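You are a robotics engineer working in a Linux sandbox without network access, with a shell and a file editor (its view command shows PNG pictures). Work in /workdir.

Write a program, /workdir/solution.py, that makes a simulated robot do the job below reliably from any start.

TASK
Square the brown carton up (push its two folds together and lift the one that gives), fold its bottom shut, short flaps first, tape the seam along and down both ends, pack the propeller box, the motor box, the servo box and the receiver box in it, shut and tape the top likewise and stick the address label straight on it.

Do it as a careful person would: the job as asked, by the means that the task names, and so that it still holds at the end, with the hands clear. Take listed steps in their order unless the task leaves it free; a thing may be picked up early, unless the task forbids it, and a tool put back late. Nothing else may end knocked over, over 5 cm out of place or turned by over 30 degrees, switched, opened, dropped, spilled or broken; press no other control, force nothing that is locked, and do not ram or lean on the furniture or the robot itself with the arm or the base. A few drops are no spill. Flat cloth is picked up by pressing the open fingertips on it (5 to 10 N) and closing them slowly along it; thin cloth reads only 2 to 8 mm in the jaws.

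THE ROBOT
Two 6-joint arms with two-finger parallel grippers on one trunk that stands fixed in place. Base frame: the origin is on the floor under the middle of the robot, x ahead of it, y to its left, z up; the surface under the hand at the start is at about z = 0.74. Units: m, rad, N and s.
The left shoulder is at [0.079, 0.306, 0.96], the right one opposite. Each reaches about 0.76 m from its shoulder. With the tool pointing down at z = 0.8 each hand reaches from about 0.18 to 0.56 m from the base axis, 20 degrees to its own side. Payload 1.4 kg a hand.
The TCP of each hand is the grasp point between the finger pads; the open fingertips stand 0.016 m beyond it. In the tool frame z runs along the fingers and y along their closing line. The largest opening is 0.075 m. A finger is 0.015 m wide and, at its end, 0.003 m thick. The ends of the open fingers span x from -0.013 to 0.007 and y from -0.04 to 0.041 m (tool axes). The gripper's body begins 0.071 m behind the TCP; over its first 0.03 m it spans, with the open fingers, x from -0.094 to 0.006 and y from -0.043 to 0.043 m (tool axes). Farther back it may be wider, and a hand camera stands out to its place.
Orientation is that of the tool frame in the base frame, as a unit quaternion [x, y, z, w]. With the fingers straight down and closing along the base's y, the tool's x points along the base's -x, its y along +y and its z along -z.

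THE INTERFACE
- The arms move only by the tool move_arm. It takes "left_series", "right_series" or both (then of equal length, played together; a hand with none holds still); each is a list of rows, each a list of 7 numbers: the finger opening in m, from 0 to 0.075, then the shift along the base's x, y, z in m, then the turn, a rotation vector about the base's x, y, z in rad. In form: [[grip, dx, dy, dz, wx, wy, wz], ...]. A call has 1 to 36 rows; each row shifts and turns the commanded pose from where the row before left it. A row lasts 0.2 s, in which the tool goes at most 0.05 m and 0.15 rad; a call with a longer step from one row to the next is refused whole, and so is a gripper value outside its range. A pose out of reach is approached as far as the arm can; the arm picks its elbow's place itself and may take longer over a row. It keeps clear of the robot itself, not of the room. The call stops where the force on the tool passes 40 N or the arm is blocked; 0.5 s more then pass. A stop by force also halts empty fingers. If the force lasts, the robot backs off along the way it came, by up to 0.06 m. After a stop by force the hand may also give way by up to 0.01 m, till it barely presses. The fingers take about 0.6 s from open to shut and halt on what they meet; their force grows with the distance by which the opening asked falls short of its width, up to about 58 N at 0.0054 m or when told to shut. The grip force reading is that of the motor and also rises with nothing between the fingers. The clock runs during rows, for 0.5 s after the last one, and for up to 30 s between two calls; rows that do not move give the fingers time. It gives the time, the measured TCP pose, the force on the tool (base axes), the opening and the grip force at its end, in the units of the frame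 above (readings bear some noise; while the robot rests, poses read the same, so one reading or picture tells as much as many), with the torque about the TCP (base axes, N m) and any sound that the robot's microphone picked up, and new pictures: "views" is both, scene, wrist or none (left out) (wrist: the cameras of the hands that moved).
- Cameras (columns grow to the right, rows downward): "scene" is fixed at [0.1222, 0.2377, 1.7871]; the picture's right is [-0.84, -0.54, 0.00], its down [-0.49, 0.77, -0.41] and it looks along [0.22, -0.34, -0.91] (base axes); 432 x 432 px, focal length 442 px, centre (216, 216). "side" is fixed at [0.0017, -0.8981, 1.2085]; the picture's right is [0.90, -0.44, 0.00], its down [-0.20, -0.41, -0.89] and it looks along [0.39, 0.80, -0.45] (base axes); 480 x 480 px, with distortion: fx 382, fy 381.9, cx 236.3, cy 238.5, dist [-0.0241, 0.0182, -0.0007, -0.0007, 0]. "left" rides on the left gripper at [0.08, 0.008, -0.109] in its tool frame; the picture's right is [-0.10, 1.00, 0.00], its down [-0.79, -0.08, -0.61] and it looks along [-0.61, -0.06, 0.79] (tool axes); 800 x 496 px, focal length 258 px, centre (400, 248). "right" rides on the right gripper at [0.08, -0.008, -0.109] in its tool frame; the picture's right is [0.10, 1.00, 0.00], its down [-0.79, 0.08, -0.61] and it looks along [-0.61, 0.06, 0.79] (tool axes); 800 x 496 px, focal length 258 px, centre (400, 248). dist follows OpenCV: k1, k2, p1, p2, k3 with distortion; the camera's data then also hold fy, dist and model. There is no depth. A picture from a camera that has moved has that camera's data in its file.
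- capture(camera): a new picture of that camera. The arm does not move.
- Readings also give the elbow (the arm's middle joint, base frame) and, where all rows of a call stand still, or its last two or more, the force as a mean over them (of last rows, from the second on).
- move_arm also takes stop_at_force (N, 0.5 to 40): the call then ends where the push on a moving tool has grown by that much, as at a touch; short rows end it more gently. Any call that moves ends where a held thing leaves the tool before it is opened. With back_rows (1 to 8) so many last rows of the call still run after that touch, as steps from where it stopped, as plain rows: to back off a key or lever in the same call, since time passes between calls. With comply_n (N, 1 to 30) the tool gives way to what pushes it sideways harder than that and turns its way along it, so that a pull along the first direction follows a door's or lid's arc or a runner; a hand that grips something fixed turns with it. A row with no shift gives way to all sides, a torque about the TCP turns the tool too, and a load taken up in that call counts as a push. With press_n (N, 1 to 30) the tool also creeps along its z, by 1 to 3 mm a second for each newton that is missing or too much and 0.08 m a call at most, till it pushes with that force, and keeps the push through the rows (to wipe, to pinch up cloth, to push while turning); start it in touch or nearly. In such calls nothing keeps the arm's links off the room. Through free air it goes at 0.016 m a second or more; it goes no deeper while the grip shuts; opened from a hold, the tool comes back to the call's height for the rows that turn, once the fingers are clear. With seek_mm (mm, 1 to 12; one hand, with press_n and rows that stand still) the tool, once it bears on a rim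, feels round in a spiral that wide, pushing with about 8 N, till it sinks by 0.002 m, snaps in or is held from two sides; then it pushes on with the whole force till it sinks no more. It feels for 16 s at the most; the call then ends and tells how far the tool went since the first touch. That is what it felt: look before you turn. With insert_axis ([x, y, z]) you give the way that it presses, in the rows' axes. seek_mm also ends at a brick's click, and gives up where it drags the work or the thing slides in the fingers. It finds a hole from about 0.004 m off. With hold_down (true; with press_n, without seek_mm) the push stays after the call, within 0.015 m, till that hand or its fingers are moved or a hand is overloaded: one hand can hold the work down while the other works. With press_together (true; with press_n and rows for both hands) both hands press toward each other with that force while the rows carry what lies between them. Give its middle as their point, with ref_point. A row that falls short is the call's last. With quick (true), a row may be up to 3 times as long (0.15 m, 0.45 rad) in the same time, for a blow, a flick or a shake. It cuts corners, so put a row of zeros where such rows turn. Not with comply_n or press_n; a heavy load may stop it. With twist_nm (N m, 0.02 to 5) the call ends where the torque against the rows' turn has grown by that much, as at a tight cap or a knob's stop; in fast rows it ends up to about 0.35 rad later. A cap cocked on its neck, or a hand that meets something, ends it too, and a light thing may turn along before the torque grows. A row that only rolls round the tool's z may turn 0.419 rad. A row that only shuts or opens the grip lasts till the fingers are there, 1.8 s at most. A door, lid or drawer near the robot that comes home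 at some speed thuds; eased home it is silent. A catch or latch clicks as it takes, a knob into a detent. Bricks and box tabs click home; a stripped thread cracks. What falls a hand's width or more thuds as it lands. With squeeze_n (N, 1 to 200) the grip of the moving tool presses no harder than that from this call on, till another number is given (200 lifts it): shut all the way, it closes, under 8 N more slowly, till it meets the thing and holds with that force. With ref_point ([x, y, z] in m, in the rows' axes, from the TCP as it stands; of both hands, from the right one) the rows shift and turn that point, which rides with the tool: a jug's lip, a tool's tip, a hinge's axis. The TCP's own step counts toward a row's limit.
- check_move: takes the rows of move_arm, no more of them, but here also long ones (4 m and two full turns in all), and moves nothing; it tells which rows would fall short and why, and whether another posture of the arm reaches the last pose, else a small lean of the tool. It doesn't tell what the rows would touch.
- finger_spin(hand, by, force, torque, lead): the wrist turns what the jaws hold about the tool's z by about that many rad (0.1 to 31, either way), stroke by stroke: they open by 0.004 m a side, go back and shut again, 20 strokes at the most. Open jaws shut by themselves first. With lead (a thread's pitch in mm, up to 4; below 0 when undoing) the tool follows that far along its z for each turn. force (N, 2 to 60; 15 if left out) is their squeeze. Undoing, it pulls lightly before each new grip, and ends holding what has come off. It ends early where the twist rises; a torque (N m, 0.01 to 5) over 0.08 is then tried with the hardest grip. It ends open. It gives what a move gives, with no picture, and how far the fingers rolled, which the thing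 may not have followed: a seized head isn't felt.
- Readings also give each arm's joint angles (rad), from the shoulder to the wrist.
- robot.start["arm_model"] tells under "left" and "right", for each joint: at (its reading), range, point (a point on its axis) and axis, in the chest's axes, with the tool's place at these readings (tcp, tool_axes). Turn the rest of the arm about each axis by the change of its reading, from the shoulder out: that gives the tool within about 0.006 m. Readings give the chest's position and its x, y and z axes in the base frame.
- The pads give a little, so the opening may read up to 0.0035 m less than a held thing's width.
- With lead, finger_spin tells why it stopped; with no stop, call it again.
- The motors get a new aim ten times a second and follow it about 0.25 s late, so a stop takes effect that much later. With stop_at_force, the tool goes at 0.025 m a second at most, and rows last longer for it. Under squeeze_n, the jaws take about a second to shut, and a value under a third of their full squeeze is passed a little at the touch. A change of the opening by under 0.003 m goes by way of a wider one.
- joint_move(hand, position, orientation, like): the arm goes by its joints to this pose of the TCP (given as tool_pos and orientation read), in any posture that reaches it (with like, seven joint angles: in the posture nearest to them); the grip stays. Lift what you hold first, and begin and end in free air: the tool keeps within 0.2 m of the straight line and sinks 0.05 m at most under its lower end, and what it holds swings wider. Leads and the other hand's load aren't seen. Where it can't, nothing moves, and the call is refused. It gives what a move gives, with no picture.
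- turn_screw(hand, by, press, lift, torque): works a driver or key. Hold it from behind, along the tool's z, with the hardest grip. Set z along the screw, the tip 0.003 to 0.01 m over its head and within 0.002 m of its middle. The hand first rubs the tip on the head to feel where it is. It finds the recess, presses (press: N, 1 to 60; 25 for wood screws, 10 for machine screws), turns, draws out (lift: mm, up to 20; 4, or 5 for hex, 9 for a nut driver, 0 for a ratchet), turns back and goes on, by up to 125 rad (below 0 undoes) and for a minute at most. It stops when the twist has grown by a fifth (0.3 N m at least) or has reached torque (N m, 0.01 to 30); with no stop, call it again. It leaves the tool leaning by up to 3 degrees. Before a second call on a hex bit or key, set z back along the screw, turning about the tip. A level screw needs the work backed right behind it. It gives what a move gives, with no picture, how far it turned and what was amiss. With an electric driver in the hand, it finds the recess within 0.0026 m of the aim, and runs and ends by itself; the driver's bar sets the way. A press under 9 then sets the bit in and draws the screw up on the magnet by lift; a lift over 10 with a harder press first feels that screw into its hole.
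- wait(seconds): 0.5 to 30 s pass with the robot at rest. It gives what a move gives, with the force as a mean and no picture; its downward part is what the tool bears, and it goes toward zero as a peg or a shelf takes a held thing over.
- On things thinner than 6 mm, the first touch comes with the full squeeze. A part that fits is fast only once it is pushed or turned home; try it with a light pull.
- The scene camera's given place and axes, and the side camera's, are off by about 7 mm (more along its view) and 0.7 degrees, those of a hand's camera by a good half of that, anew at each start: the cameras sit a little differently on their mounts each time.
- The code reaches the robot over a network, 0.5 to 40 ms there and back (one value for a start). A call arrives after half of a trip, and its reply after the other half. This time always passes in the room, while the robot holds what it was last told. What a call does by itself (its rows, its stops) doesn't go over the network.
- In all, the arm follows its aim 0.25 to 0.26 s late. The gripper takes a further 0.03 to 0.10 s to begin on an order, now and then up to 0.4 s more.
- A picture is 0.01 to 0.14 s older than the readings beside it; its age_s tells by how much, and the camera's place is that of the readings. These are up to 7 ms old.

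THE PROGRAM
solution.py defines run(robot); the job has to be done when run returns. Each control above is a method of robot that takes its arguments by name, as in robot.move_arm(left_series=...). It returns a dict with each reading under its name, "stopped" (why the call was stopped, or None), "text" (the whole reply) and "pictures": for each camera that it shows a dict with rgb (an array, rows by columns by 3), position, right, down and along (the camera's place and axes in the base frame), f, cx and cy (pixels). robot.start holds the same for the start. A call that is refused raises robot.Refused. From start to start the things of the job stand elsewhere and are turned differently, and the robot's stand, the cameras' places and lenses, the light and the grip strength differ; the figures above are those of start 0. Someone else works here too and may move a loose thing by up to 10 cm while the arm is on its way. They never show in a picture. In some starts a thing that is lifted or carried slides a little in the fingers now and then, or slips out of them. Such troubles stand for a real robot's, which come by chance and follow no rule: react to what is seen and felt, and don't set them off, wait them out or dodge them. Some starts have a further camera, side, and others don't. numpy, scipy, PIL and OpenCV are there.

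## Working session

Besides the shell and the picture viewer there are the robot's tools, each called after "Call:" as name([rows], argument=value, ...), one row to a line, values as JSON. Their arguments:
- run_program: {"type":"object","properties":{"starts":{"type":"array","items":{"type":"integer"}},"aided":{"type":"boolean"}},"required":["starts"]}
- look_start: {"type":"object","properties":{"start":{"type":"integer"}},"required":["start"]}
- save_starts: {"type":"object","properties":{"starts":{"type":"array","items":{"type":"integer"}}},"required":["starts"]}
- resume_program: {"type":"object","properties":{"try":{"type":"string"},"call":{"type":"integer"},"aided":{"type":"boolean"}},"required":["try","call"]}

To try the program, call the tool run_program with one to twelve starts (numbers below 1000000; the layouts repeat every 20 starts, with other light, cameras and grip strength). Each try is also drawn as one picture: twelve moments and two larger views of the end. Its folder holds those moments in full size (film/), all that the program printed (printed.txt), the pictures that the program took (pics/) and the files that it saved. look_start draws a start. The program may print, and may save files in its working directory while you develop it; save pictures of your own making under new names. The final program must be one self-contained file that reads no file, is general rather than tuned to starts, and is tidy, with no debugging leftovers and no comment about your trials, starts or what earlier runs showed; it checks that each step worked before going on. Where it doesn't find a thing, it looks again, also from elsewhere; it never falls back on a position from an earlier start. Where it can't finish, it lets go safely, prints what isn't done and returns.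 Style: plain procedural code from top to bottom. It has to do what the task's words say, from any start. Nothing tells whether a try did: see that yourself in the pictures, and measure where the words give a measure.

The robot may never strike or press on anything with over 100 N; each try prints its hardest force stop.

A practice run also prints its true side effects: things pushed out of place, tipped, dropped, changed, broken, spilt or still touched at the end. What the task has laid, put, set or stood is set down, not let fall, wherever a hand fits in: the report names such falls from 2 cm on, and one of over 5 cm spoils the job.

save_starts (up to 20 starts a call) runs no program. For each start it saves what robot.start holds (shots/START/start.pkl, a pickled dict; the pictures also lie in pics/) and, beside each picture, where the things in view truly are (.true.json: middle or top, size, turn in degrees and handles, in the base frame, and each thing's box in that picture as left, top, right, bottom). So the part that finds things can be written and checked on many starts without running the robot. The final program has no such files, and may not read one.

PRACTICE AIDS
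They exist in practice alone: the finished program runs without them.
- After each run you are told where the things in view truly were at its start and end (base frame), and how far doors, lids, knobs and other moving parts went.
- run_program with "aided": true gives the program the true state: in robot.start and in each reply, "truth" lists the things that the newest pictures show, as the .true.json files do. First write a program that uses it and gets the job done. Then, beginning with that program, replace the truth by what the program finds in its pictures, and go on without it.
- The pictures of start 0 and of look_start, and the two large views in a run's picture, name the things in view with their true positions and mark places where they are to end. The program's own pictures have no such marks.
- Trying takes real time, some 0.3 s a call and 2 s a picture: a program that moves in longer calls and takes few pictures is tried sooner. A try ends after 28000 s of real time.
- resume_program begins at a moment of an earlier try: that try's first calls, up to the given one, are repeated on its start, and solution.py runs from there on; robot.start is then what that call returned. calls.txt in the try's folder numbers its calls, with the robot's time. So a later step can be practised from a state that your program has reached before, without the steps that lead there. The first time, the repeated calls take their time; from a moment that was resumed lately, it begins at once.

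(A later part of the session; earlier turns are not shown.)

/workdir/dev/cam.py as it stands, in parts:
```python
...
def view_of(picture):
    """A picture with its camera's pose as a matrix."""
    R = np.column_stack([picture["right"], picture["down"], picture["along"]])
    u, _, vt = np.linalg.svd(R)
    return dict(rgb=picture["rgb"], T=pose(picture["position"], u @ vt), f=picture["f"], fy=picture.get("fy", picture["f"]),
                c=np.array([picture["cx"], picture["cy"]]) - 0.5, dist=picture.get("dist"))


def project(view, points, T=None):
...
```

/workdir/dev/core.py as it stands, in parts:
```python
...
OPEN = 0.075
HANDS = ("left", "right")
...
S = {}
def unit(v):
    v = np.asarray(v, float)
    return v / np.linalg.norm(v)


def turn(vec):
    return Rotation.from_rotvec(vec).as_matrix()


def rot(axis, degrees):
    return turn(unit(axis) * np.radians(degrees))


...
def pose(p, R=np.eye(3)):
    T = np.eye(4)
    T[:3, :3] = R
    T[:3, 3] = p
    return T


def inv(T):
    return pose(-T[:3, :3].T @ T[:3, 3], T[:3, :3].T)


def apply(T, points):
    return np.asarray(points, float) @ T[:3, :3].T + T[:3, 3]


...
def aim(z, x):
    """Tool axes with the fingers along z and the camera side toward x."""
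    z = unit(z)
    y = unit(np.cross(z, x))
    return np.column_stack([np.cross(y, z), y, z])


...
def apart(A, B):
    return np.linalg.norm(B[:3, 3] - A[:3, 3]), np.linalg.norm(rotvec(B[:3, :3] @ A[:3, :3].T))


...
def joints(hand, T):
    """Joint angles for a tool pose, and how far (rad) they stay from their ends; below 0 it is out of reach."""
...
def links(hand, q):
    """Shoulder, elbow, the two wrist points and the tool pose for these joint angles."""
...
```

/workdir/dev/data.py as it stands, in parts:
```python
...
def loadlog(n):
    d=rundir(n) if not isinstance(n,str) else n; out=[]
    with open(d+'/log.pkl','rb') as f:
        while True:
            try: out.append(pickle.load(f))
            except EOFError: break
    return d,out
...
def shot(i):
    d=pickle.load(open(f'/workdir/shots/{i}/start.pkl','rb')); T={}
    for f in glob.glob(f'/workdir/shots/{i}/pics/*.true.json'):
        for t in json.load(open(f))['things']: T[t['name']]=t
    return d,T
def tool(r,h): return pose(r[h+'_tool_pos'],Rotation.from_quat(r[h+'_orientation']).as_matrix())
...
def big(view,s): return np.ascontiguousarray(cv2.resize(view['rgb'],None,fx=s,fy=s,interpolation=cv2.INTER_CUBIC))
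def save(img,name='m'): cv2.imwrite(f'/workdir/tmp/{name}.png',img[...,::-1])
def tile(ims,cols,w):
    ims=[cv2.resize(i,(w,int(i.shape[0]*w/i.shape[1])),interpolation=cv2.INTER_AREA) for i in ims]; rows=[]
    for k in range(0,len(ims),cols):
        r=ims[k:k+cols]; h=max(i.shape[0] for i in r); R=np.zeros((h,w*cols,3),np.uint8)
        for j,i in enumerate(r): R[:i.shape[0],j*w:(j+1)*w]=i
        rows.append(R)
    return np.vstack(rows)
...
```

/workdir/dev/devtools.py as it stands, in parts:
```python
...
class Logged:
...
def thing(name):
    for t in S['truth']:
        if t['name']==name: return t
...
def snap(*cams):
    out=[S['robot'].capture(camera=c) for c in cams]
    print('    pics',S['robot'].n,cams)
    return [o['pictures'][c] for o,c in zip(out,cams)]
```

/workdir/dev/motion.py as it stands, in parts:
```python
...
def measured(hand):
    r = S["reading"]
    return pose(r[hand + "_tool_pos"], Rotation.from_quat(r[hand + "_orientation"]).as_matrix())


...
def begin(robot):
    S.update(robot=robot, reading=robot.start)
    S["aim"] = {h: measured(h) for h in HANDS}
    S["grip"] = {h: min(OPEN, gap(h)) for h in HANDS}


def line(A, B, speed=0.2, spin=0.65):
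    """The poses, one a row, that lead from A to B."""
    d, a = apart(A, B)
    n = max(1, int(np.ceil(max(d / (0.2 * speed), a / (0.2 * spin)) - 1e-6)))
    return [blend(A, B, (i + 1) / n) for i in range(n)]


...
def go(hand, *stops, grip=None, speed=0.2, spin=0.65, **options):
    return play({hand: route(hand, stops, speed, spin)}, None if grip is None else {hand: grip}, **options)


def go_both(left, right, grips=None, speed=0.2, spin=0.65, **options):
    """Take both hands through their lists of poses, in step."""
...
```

View /workdir/tmp/m.png

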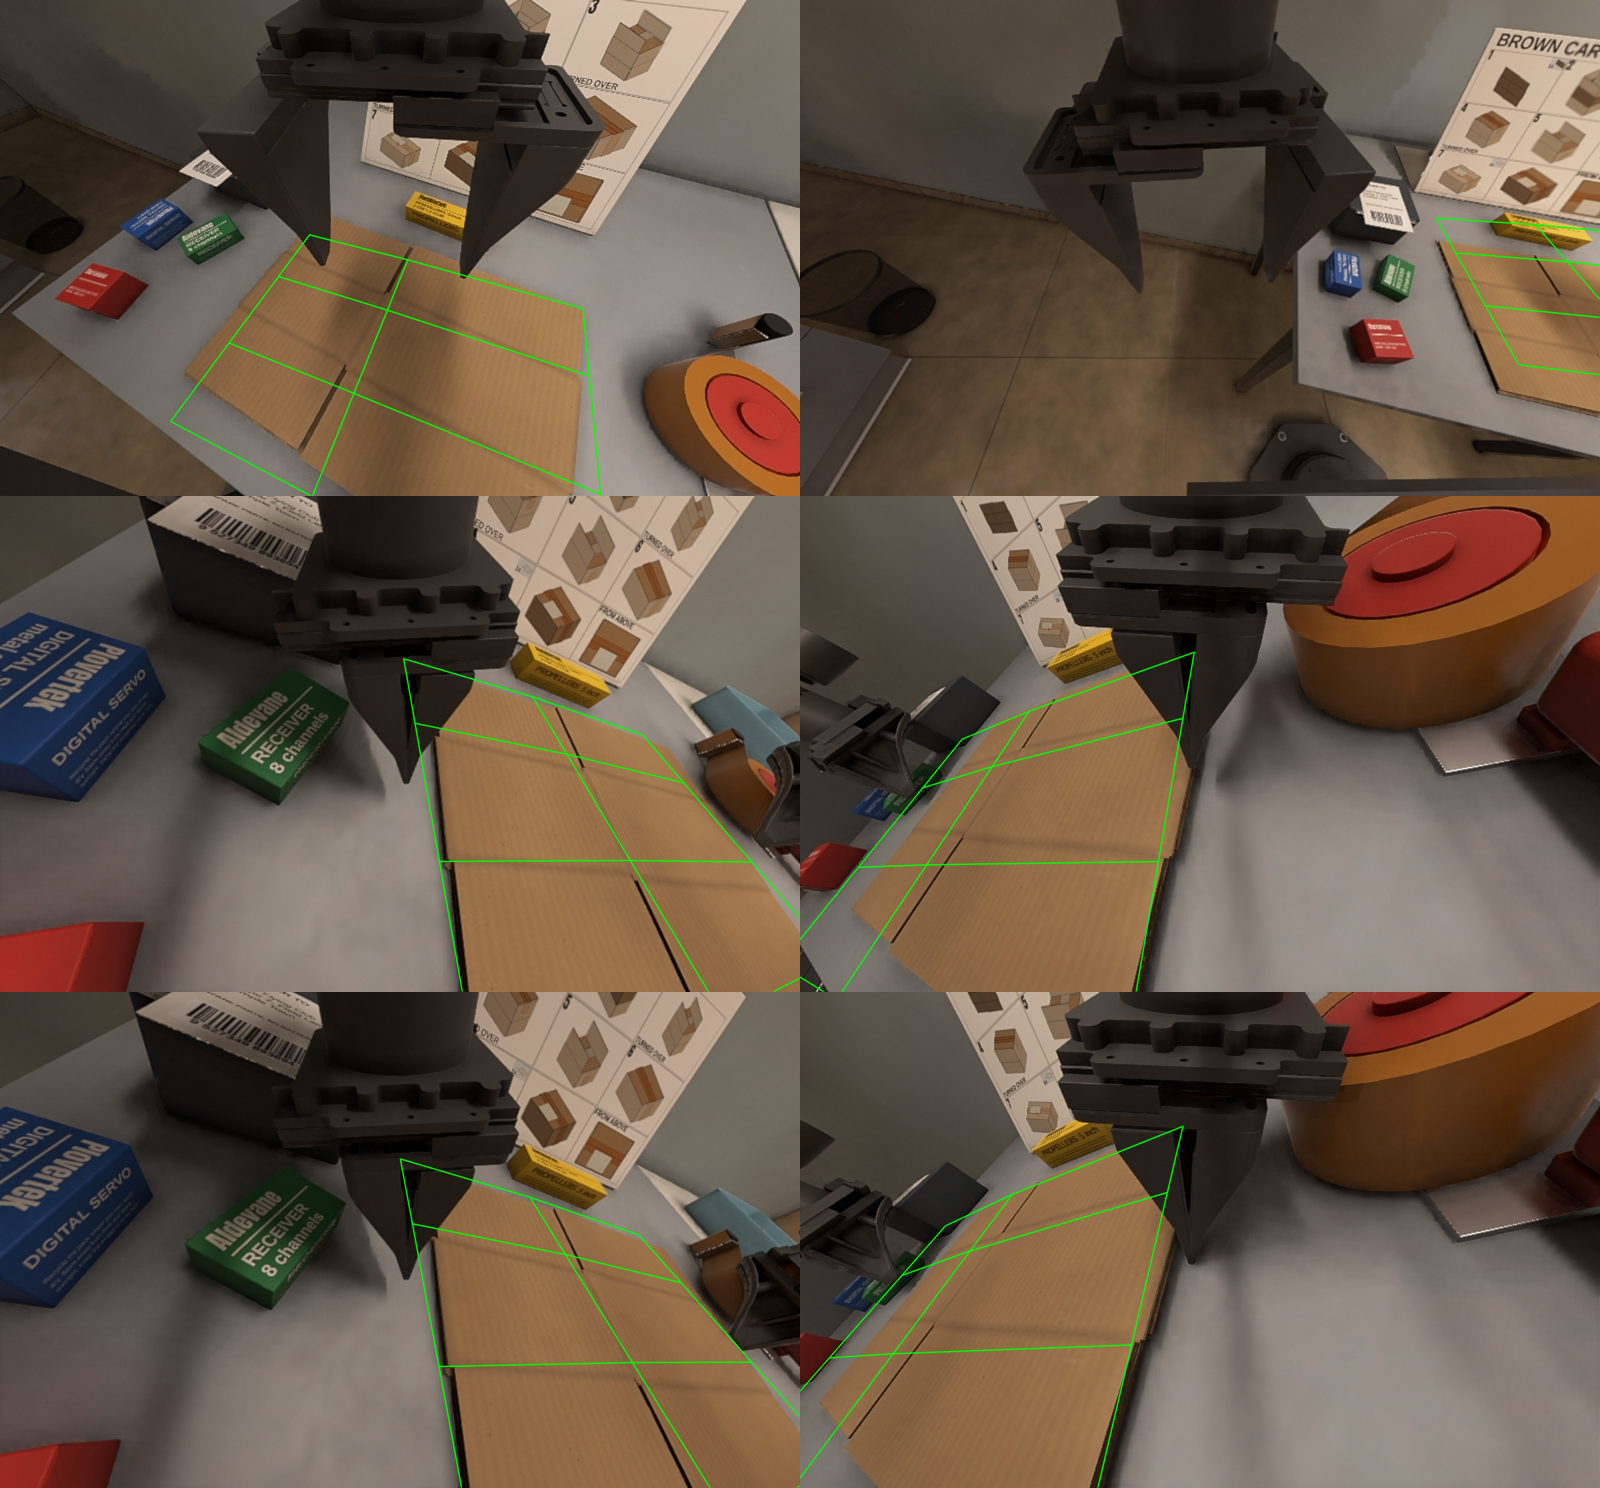

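```bash
cd /workdir; cat > dev/body.py <<'EOF'
from cam import *


def cuboid(lo, hi):
    return np.array([[x, y, z] for x in (lo[0], hi[0]) for y in (lo[1], hi[1]) for z in (lo[2], hi[2])], float)


def barrel(a, b, radius, n=8):
    R = aim(np.subtract(b, a), [0.31, 0.52, 0.79])
    ring = radius * np.array([np.cos(t) * R[:, 0] + np.sin(t) * R[:, 1] for t in np.arange(n) * 2 * np.pi / n])
    return np.vstack([ring + a, ring + b])


def hand_parts(hand, opening):
    """Convex pieces of a hand, as corner points in the tool frame."""
    parts = []
    for s in (-1, 1):
        g = opening / 2
        parts.append(np.array([[x, s * (g + y), z] for x, y, z in (
            (0.006, 0, 0.016), (-0.011, 0, 0.016), (0.006, 0.003, 0.016), (-0.011, 0.003, 0.016), (0.006, 0.008, -0.008),
            (0.006, 0, -0.068), (0.006, 0.023, -0.068), (-0.05, 0, -0.055), (-0.05, 0.023, -0.068), (-0.05, 0, -0.068))]))
        parts.append(cuboid((-0.094, s * (g - 0.015), -0.073), (0.006, s * (g + 0.023), -0.063)))
    parts.append(cuboid((-0.085, -0.043, -0.105), (-0.004, 0.043, -0.071)))
    parts.append(barrel((-0.0445, 0, -0.1), (-0.0445, 0, -0.2), 0.031))
    y = 0.008 if hand == "left" else -0.008
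    parts.append(barrel((0.083, y, -0.112), (0.1, y, -0.134), 0.018))
    parts.append(barrel((0.09, y, -0.125), (-0.02, 0, -0.14), 0.006, 4))
    return parts


def arm_parts(hand, T, opening):
    """Convex pieces of a whole arm in the base frame, for this tool pose."""
    q = joints(hand, T)[0]
    shoulder, elbow, first, second, _ = links(hand, q)
    across = turn(q[0] * Z) @ Y
    out = -np.cross(across, unit(second - first))
    bent = elbow + 0.06 * np.cross(unit(first - elbow), across)
    return [apply(T, p) for p in hand_parts(hand, opening)] + [
        barrel(second + 0.03 * out, second + 0.078 * out, 0.033), barrel(first, second + 0.04 * out - 0.03 * unit(second - first), 0.03),
        barrel(first - 0.035 * across, first + 0.035 * across, 0.035), barrel(first, bent, 0.038),
        barrel(elbow, bent, 0.05), barrel(shoulder, elbow, 0.042)]


def paint(view, parts, grow=0, T=None):
    """The picture's mask of these convex pieces."""
    T = view["T"] if T is None else T
    mask = np.zeros(view["rgb"].shape[:2], np.uint8)
    for part in parts:
        part = part[(part - T[:3, 3]) @ T[:3, 2] > 0.015]
        if len(part) > 2:
            cv2.fillConvexPoly(mask, cv2.convexHull(np.clip(project(view, part, T), -4000, 4000).round().astype(np.int32)), 1)
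    return cv2.dilate(mask, cv2.getStructuringElement(cv2.MORPH_ELLIPSE, (2 * grow + 1,) * 2)) if grow else mask
EOF
cat > dev/t_body.py <<'EOF'
from data import *
from body import *
def outline(img,v,parts,s):
    for p in parts:
        T=v['T']; p=p[(p-T[:3,3])@T[:3,2]>0.015]
        if len(p)>2: cv2.polylines(img,[cv2.convexHull(((project(v,p)+.5)*s).astype(np.int32))],True,(0,255,0),1,cv2.LINE_AA)
if __name__=='__main__':
  ims=[]
  for run,ks in((3,(15,19,20)),(5,(0,2,3,13))):
    d,L=loadlog(run)
    for k,name,kw,e,aims in L:
        if 't' in e: r=e
        if k not in ks: continue
        for c,p in e['pictures'].items():
            import os
            f=f'{d}/p{k:03d}_{c}.png' if run>4 else f'{d}/pics/{k+1:03d}_{c}.png'
            if k==0 and c!='right': continue
            v=view_of(dict(p,rgb=cv2.imread(f)[...,::-1].copy()))
            s=2; img=cv2.convertScaleAbs(big(v,s),alpha=1.8)
            for h in HANDS: outline(img,v,arm_parts(h,tool(r,h),r[h+'_finger_gap']) if c!=h else [apply(tool(r,h),q) for q in hand_parts(h,r[h+'_finger_gap'])[:6]],s)
            if c in HANDS: img=img[::-1,::-1][:700,300:1300]
            elif c=='side': img=img[:660,150:950]
            ims.append(img)
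  save(tile(ims[:1]+ims[2:],3,560))
EOF
cd dev; python3 t_body.py
```

```text
(no output)
```

View /workdir/tmp/m.png

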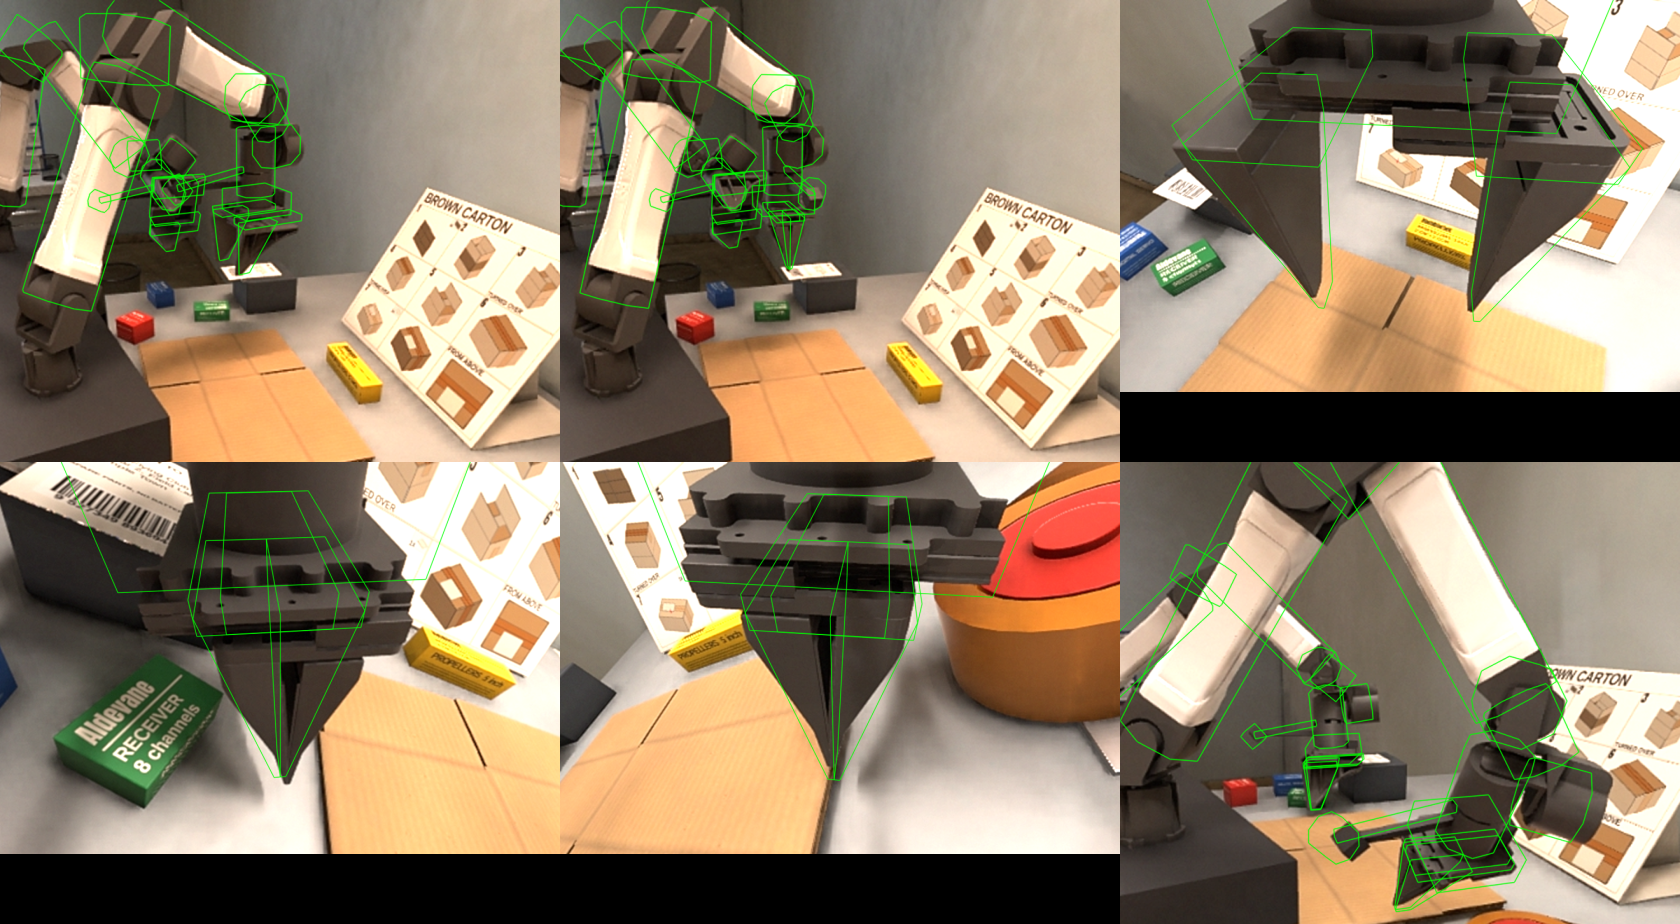

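```bash
cd /workdir; python3 - <<'EOF'
s=open('dev/body.py').read()
s=s.replace("(0.006, 0, -0.068), (0.006, 0.023, -0.068), (-0.05, 0, -0.055), (-0.05, 0.023, -0.068), (-0.05, 0, -0.068))]))","(0.006, 0, -0.06), (0.006, 0.022, -0.06), (-0.05, 0, -0.045), (-0.05, 0.022, -0.06), (-0.05, 0, -0.06))]))")
s=s.replace("cuboid((-0.094, s * (g - 0.015), -0.073), (0.006, s * (g + 0.023), -0.063))","cuboid((-0.094, s * (g - 0.015), -0.067), (0.006, s * (g + 0.022), -0.056))")
s=s.replace("cuboid((-0.085, -0.043, -0.105), (-0.004, 0.043, -0.071))","cuboid((-0.078, -0.043, -0.093), (-0.011, 0.043, -0.064))")
s=s.replace("barrel((-0.0445, 0, -0.1), (-0.0445, 0, -0.2), 0.031)","barrel((-0.0445, 0, -0.09), (-0.0445, 0, -0.2), 0.031)")
open('dev/body.py','w').write(s)
EOF
cat > solution.py <<'EOF'
import sys; sys.path.insert(0,'/workdir/dev')
from devtools import *
from body import *
from cam import *
def run(robot):
    begin(Logged(robot))
    c=thing('brown carton'); yaw=np.radians(c['yaw'])
    a=-np.array([np.cos(yaw),np.sin(yaw),0]); cc=np.cross(a,Z); o=np.array(c['centre'])-0.085*a
    rng=np.random.default_rng(1)
    park={'left':pose([0.28,0.42,0.97],aim([0.1,0,-1],-X)),'right':pose([0.28,-0.50,0.97],aim([0.1,0,-1],-X))}
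    mount={h:inv(measured(h))@view_of(robot.start['pictures'][h])['T'] for h in HANDS}
    print(mount)
    go_both([park['left']],[park['right']]); snap('scene','side')
    def ok(h,T):
        if joints(h,T)[1]<0.06: return False
        P=np.vstack(arm_parts(h,T,OPEN)[:-1])
        return P[:,2].min()>0.84 and ((P-o)@cc).max()<0.26 and P[P[:,2]<0.95][:,0].min(initial=1)>0.17 and (P[:,1].max()<0.25 if h=='right' else P[:,1].min()>-0.3)
    for h in HANDS:
        n=0
        while n<22:
            p=o+np.array([rng.uniform(-0.25,0.15),rng.uniform(-0.3,0.3),rng.uniform(0.2,0.5)])
            z=unit(o+rng.normal(size=3)*[.07,.07,0]-p)
            R=aim(z,Y)@rot(Z,rng.uniform(-180,180))
            T=pose(p,R)@inv(mount[h])
            if not ok(h,T) or apart(T,S['aim'][h])[1]>1.3 or not all(ok(h,t) for t in line(S['aim'][h],T)[1::2]): continue
            if not go(h,T,speed=0.24,spin=0.72): print('short')
            snap(h); n+=1
        go(h,pose(S['aim'][h][:3,3],aim([0.6,0,-1],-X)),park[h])
EOF
```

```text
(no output)
```

Call:
run_program(starts=[9,2], aided=true)

```text
start 9: the program ran to its end; ended at 71 s after 93 calls; force stops 0; side effects: none; picture: runs/006_start9/film.png
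truly, at the start (base frame, m): brown carton middle [0.351, -0.138, 0.742], turned -103.0 degrees; propeller box middle [0.527, -0.265, 0.757], turned -105.0 degrees; brown carton inside top [0.307, -0.129, 0.828], turned -103.0 degrees; motor box middle [0.307, 0.159, 0.76], turned -92.0 degrees; servo box middle [0.42, 0.175, 0.758], turned 164.0 degrees; receiver box middle [0.417, 0.083, 0.753], turned -35.0 degrees; address label middle [0.531, 0.093, 0.815], turned -103.0 degrees; brown carton back wall middle [0.314, -0.304, 0.752], turned to 178.0 degrees (shut 90.0, open 0.0); brown carton back bottom flap middle [0.222, -0.284, 0.752], turned to 0.0 degrees (shut 90.0, open 0.0); brown carton back top flap middle [0.405, -0.325, 0.752], turned to 0.0 degrees (shut 90.0, open 0.0); brown carton right wall middle [0.306, -0.339, 0.745], turned to 2.0 degrees (shut 90.0, open 0.0); brown carton left wall middle [0.359, -0.104, 0.749], turned to 2.0 degrees (shut 90.0, open 0.0); brown carton front bottom flap middle [0.259, -0.118, 0.742], turned to 0.0 degrees (shut 90.0, open 0.0); brown carton front top flap middle [0.443, -0.159, 0.742], turned to 0.0 degrees (shut 90.0, open 0.0); brown carton right bottom flap middle [0.218, -0.319, 0.745], turned to -0.0 degrees (shut 90.0, open 0.0); brown carton right top flap middle [0.394, -0.358, 0.745], turned to -0.0 degrees (shut 90.0, open 0.0)
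truly, at the end (base frame, m): propeller box middle [0.527, -0.265, 0.757], turned -105.0 degrees; brown carton inside top [0.307, -0.129, 0.828], turned -103.0 degrees; motor box middle [0.307, 0.159, 0.76], turned -92.0 degrees; servo box middle [0.42, 0.175, 0.758], turned 164.0 degrees; receiver box middle [0.417, 0.083, 0.753], turned -35.0 degrees; address label middle [0.531, 0.093, 0.815], turned -103.0 degrees; brown carton back wall middle [0.314, -0.304, 0.752], turned to 178.0 degrees (shut 90.0, open 0.0); brown carton right wall middle [0.306, -0.339, 0.745], turned to 2.0 degrees (shut 90.0, open 0.0); brown carton back bottom flap middle [0.222, -0.284, 0.752], turned to 0.0 degrees (shut 90.0, open 0.0); brown carton right bottom flap middle [0.218, -0.319, 0.745], turned to -0.0 degrees (shut 90.0, open 0.0); brown carton back top flap middle [0.405, -0.325, 0.752], turned to 0.0 degrees (shut 90.0, open 0.0); brown carton right top flap middle [0.394, -0.358, 0.745], turned to -0.0 degrees (shut 90.0, open 0.0); brown carton front bottom flap middle [0.259, -0.118, 0.742], turned to 0.0 degrees (shut 90.0, open 0.0); brown carton left wall middle [0.359, -0.104, 0.749], turned to 2.0 degrees (shut 90.0, open 0.0); brown carton front top flap middle [0.443, -0.159, 0.742], turned to 0.0 degrees (shut 90.0, open 0.0); brown carton left bottom flap middle [0.271, -0.084, 0.749], turned to 0.0 degrees (shut 90.0, open 0.0)
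truly, parts that move: brown carton back wall turns from 90 (shut) to 0 (open) degrees: 178 at the start, 178 to 178 on the way, 178 at the end; brown carton back bottom flap turns from 90 (shut) to 0 (open) degrees: 0 at the start, 0 to 0 on the way, 0 at the end; brown carton back top flap turns from 90 (shut) to 0 (open) degrees: 0 at the start, 0 to 0 on the way, 0 at the end; brown carton right wall turns from 90 (shut) to 0 (open) degrees: 2 at the start, 2 to 2 on the way, 2 at the end; brown carton left wall turns from 90 (shut) to 0 (open) degrees: 2 at the start, 2 to 2 on the way, 2 at the end; brown carton front bottom flap turns from 90 (shut) to 0 (open) degrees: 0 at the start, 0 to 0 on the way, 0 at the end; brown carton front top flap turns from 90 (shut) to 0 (open) degrees: 0 at the start, 0 to 0 on the way, 0 at the end; brown carton right bottom flap turns from 90 (shut) to 0 (open) degrees: -0 at the start, -0 to -0 on the way, -0 at the end

start 2: the program ran to its end; ended at 98 s after 93 calls; force stops 0; side effects: none; picture: runs/006_start2/film.png
truly, at the start (base frame, m): brown carton middle [0.401, -0.038, 0.742], turned -103.0 degrees; propeller box middle [0.577, -0.165, 0.757], turned -105.0 degrees; brown carton inside top [0.357, -0.029, 0.828], turned -103.0 degrees; motor box middle [0.305, 0.18, 0.76], turned 82.0 degrees; servo box middle [0.456, 0.267, 0.758], turned -66.0 degrees; receiver box middle [0.465, 0.155, 0.753], turned 115.0 degrees; address label middle [0.581, 0.193, 0.815], turned -103.0 degrees; brown carton back bottom flap middle [0.272, -0.184, 0.752], turned to 0.0 degrees (shut 90.0, open 0.0); brown carton back wall middle [0.364, -0.204, 0.752], turned to 178.0 degrees (shut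 90.0, open 0.0); brown carton front bottom flap middle [0.309, -0.018, 0.742], turned to 0.0 degrees (shut 90.0, open 0.0); brown carton right bottom flap middle [0.268, -0.219, 0.745], turned to -0.0 degrees (shut 90.0, open 0.0); brown carton left bottom flap middle [0.321, 0.016, 0.749], turned to 0.0 degrees (shut 90.0, open 0.0); brown carton right wall middle [0.356, -0.239, 0.745], turned to 2.0 degrees (shut 90.0, open 0.0); brown carton left wall middle [0.409, -0.004, 0.749], turned to 2.0 degrees (shut 90.0, open 0.0); brown carton back top flap middle [0.455, -0.225, 0.752], turned to 0.0 degrees (shut 90.0, open 0.0); brown carton front top flap middle [0.493, -0.059, 0.742], turned to 0.0 degrees (shut 90.0, open 0.0)
truly, at the end (base frame, m): propeller box middle [0.577, -0.165, 0.757], turned -105.0 degrees; brown carton inside top [0.357, -0.029, 0.828], turned -103.0 degrees; motor box middle [0.305, 0.18, 0.76], turned 82.0 degrees; servo box middle [0.456, 0.267, 0.758], turned -66.0 degrees; receiver box middle [0.465, 0.155, 0.753], turned 115.0 degrees; address label middle [0.581, 0.193, 0.815], turned -103.0 degrees; red tape gun middle [0.34, -0.461, 0.769], turned -3.0 degrees; brown carton right wall middle [0.356, -0.239, 0.745], turned to 2.0 degrees (shut 90.0, open 0.0); brown carton right bottom flap middle [0.268, -0.219, 0.745], turned to -0.0 degrees (shut 90.0, open 0.0); brown carton right top flap middle [0.444, -0.258, 0.745], turned to -0.0 degrees (shut 90.0, open 0.0); brown carton back wall middle [0.364, -0.204, 0.752], turned to 178.0 degrees (shut 90.0, open 0.0); brown carton back bottom flap middle [0.272, -0.184, 0.752], turned to 0.0 degrees (shut 90.0, open 0.0); brown carton back top flap middle [0.455, -0.225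, 0.752], turned to 0.0 degrees (shut 90.0, open 0.0); folded t-shirt middle [0.063, -0.777, 0.769], turned 169.0 degrees; washing basket middle [0.444, -0.802, 0.775], turned 167.0 degrees; folded t-shirt middle [0.072, -0.782, 0.749], turned 166.0 degrees
truly, parts that move: brown carton back bottom flap turns from 90 (shut) to 0 (open) degrees: 0 at the start, 0 to 0 on the way, 0 at the end; brown carton back wall turns from 90 (shut) to 0 (open) degrees: 178 at the start, 178 to 178 on the way, 178 at the end; brown carton front bottom flap turns from 90 (shut) to 0 (open) degrees: 0 at the start, 0 to 0 on the way, 0 at the end; brown carton right bottom flap turns from 90 (shut) to 0 (open) degrees: -0 at the start, -0 to -0 on the way, -0 at the end; brown carton left bottom flap turns from 90 (shut) to 0 (open) degrees: 0 at the start, 0 to 0 on the way, 0 at the end; brown carton right wall turns from 90 (shut) to 0 (open) degrees: 2 at the start, 2 to 2 on the way, 2 at the end; brown carton left wall turns from 90 (shut) to 0 (open) degrees: 2 at the start, 2 to 2 on the way, 2 at the end; brown carton back top flap turns from 90 (shut) to 0 (open) degrees: 0 at the start, 0 to 0 on the way, 0 at the end
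```

```bash
cd /workdir; ls runs; grep -c short runs/00[67]*/log.txt; grep -h STOP runs/00[67]*/log.txt; head -12 runs/006*/log.txt; stat -c '%n %y' runs/00[67]*/p000_left.png runs/00[67]*/log.txt
```

```text
002_start0
003_start0
004_start7
005_start9
006_start2
006_start9
runs/006_start2/log.txt:0
runs/006_start9/log.txt:40
==> runs/006_start2/log.txt <==
{'left': array([[-0.0972, -0.7863, -0.6102,  0.0808],
       [ 0.9953, -0.0772, -0.0591,  0.0079],
       [-0.0006, -0.6131,  0.79  , -0.1095],
       [ 0.    ,  0.    ,  0.    ,  1.    ]]), 'right': array([[ 0.0988, -0.7848, -0.6118,  0.0813],
       [ 0.9951,  0.078 ,  0.0607, -0.0081],
       [ 0.0001, -0.6148,  0.7887, -0.1095],
       [ 0.    ,  0.    ,  0.    ,  1.    ]])}
#1 t=2.8 L p=[0.277 0.421 0.97 ] e=[-3  1  0] a=0.8 F=[1.7, 1.9, 1.7] g=0.0748 R p=[ 0.281 -0.5    0.97 ] e=[1 0 0] a=1.8 F=[-1.4, 0.5, -1.5] g=0.0752 
    pics 3 ('scene', 'side')
#4 t=5.0 L p=[0.267 0.083 1.015] e=[-3  1  0] a=1.1 F=[-0.8, 0.5, -0.6] g=0.0748 
    pics 5 ('left',)
#6 t=6.6 L p=[0.264 0.065 0.896] e=[-2  6  1] a=2.1 F=[-0.7, 1.7, 0.4] g=0.0748 

==> runs/006_start9/log.txt <==
{'left': array([[-0.0952, -0.7875, -0.609 ,  0.0797],
       [ 0.9955, -0.0745, -0.0594,  0.0073],
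       [ 0.0014, -0.6118,  0.791 , -0.1089],
       [ 0.    ,  0.    ,  0.    ,  1.    ]]), 'right': array([[ 0.0988, -0.7871, -0.6089,  0.0793],
       [ 0.9951,  0.0788,  0.0596, -0.0083],
       [ 0.001 , -0.6118,  0.791 , -0.1093],
       [ 0.    ,  0.    ,  0.    ,  1.    ]])}
#1 t=2.5 L p=[0.278 0.421 0.97 ] e=[-2  1  0] a=1.1 F=[1.9, 1.5, 1.5] g=0.0749 R p=[ 0.279 -0.503  0.97 ] e=[-1 -3  0] a=1.1 F=[-2.0, 2.0, -0.8] g=0.0749 
    pics 3 ('scene', 'side')
#4 t=5.2 L p=[ 0.222 -0.02   1.014] e=[ 2 -3 -1] a=1.3 F=[0.0, 2.3, -1.3] g=0.0749 
    pics 5 ('left',)
#6 t=6.8 L p=[ 0.219 -0.031  0.897] e=[2 9 2] a=2.0 F=[-0.5, 0.1, 0.4] g=0.0749 
runs/006_start2/p000_left.png 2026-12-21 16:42:11.424381476 +0000
runs/006_start9/p000_left.png 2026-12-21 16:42:10.864381457 +0000
runs/006_start2/log.txt 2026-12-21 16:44:24.888386076 +0000
runs/006_start9/log.txt 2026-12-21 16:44:07.480385476 +0000
```

```bash
cd /workdir; grep -v pics runs/006_start9/log.txt | sed -n 9,26p | cut -c1-330
```

```text
#4 t=5.2 L p=[ 0.222 -0.02   1.014] e=[ 2 -3 -1] a=1.3 F=[0.0, 2.3, -1.3] g=0.0749 
#6 t=6.8 L p=[ 0.219 -0.031  0.897] e=[2 9 2] a=2.0 F=[-0.5, 0.1, 0.4] g=0.0749 
#8 t=9.2 L p=[ 0.281 -0.076  0.948] e=[-4 -1 -2] a=2.3 F=[-1.3, 4.5, -1.0] g=0.0749 
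#10 t=11.5 L p=[ 0.239 -0.058  1.041] e=[ 0  4 -7] a=2.0 F=[-0.4, -3.6, 0.4] g=0.0749 
#12 t=13.9 L p=[ 0.35  -0.041  0.934] e=[ 6 -2  3] a=2.1 F=[-1.3, 2.8, -1.4] g=0.0749 
#14 t=15.3 L p=[ 0.296 -0.124  1.034] e=[-4 -1 -3] a=1.7 F=[0.1, 4.3, -1.3] g=0.0749 
#16 t=17.3 L p=[ 0.255 -0.126  1.036] e=[-1  4 -7] a=1.8 F=[0.3, -3.4, 0.4] g=0.0749 
#18 t=19.6 L p=[ 0.361 -0.084  0.901] e=[ 6 -3  3] a=2.0 F=[-1.1, 3.5, -0.5] g=0.0749 
#20 t=21.1 L p=[ 0.326 -0.004  0.917] e=[-3  4 -5] a=3.5 F=[1.0, -2.2, 0.0] g=0.0749 
#22 t=23.1 L p=[ 0.26  -0.124  1.079] e=[ 0 -2 -1] a=2.3 F=[-0.7, 0.3, 0.2] g=0.0749 
#24 t=24.2 L p=[ 0.252 -0.131  1.074] e=[ 1  6 -8] a=2.1 F=[-0.2, -3.4, -0.1] g=0.0749 
#26 t=25.7 L p=[ 0.292 -0.041  1.066] e=[ 4  8 -1] a=3.2 F=[0.3, -1.3, 1.2] g=0.0749 
#28 t=27.4 L p=[ 0.433 -0.016  0.963] e=[7 0 5] a=2.5 F=[-1.3, 1.4, -0.6] g=0.0749 
#30 t=29.8 L p=[ 0.193 -0.045  1.099] e=[ 32   1 -23] a=8.1 F=[1.9, 2.3, -1.0] g=0.0749  {'left hand out of reach, approached as far as the arm can': "row 8 (row 8: the arm would meet the robot's body; short by 0.038 m and 0.122 rad)"}
short
#32 t=31.0 L p=[0.215 0.012 0.997] e=[4 9 5] a=4.3 F=[-1.4, -1.4, -0.1] g=0.0749 
#34 t=32.4 L p=[ 0.322 -0.068  1.015] e=[2 2 5] a=2.3 F=[0.4, 1.8, -0.2] g=0.0749 
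#36 t=34.3 L p=[ 0.243 -0.075  1.069] e=[3 0 4] a=3.1 F=[0.4, -2.1, 0.4] g=0.0749 
```

```bash
cd /workdir; grep -v pics runs/006_start9/log.txt | grep "reach\|short " | sed -n '2,4p;19,20p' | cut -c1-330; cat > dev/fit.py <<'EOF'
from body import *

LONG, WIDE, HIGH, BOARD, FLAP = 0.24, 0.17, 0.101, 0.0035, 0.085


def prepare(view):
    """Add the colour measures that the fits use."""
    rgb = cv2.GaussianBlur(view["rgb"].astype(np.float32), (0, 0), 0.7) + 4
    view["log"] = np.log(rgb)
    return view
EOF
cat > dev/t_col.py <<'EOF'
from data import *
ims=[]
for i,c in((0,'right'),(12,'right'),(1,'scene'),(12,'scene'),(18,'scene'),(19,'scene')):
    d,T=shot(i); rgb=cv2.GaussianBlur(d['pictures'][c]['rgb'].astype(np.float32),(0,0),0.8)+3; l=np.log(rgb)
    u=l[...,0]-l[...,1]; w=l[...,1]-l[...,2]
    H=np.zeros((400,500,3),np.uint8); ix=np.clip((u+0.8)*200,0,499).astype(int); iy=np.clip(399-(w+0.6)*150,0,399).astype(int)
    cnt=np.zeros((400,500)); np.add.at(cnt,(iy,ix),1); col=np.zeros((400,500,3)); np.add.at(col,(iy,ix),rgb)
    H=np.where(cnt[...,None]>1,np.clip(col/np.maximum(cnt,1)[...,None]*1.4,0,255),255).astype(np.uint8)
    for g in np.arange(-0.5,2,0.5): cv2.line(H,(int((g+.8)*200),0),(int((g+.8)*200),399),(0,0,255*(g==0).item()),1); cv2.line(H,(0,int(399-(g+.6)*150)),(499,int(399-(g+.6)*150)),(0,0,255*(g==0).item()),1)
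    ims.append(H)
save(tile(ims,3,500))
EOF
cd dev; python3 t_col.py
```

```text
#48 t=44.0 L p=[ 0.216 -0.186  1.045] e=[ -56 -531   66] a=147.7 F=[2.2, 5.8, -1.2] g=0.0749  {'left hand out of reach, approached as far as the arm can': "row 3 (row 3: the arm would meet the robot's body; short by 0.0 m and 0.07 rad)"}
#49 t=44.9 R p=[ 0.28  -0.478  0.963] e=[ -12 -282   76] a=57.8 F=[-0.3, -0.2, -0.4] g=0.0749  {'right hand out of reach, approached as far as the arm can': 'row 1 (row 1: the arm would meet the other arm; short by 0.016 m and 0.052 rad)'}
#51 t=45.7 R p=[ 0.28  -0.478  0.963] e=[   3 -203    5] a=73.9 F=[-0.5, -0.9, -1.0] g=0.0749  {'right hand out of reach, approached as far as the arm can': 'row 1 (row 1: the arm would meet the other arm; short by 0.024 m and 0.14 rad)'}
#89 t=69.2 R p=[ 0.299 -0.279  0.926] e=[-24  30 -19] a=29.8 F=[-1.7, -1.4, -0.2] g=0.0749  {'right hand out of reach, approached as far as the arm can': 'row 4 (row 4: the arm would meet the other arm; short by 0.009 m and 0.105 rad)', 'the right upper arm leant on something, up to 8 N': ''}
#91 t=70.0 R p=[ 0.299 -0.28   0.926] e=[ 78 -17 -86] a=52.3 F=[-1.6, -0.4, -0.6] g=0.0749  {'right hand out of reach, approached as far as the arm can': 'row 1 (row 1: the arm would meet the other arm; short by 0.016 m and 0.14 rad)', 'the right upper arm leant on something, up to 4 N': ''}
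```

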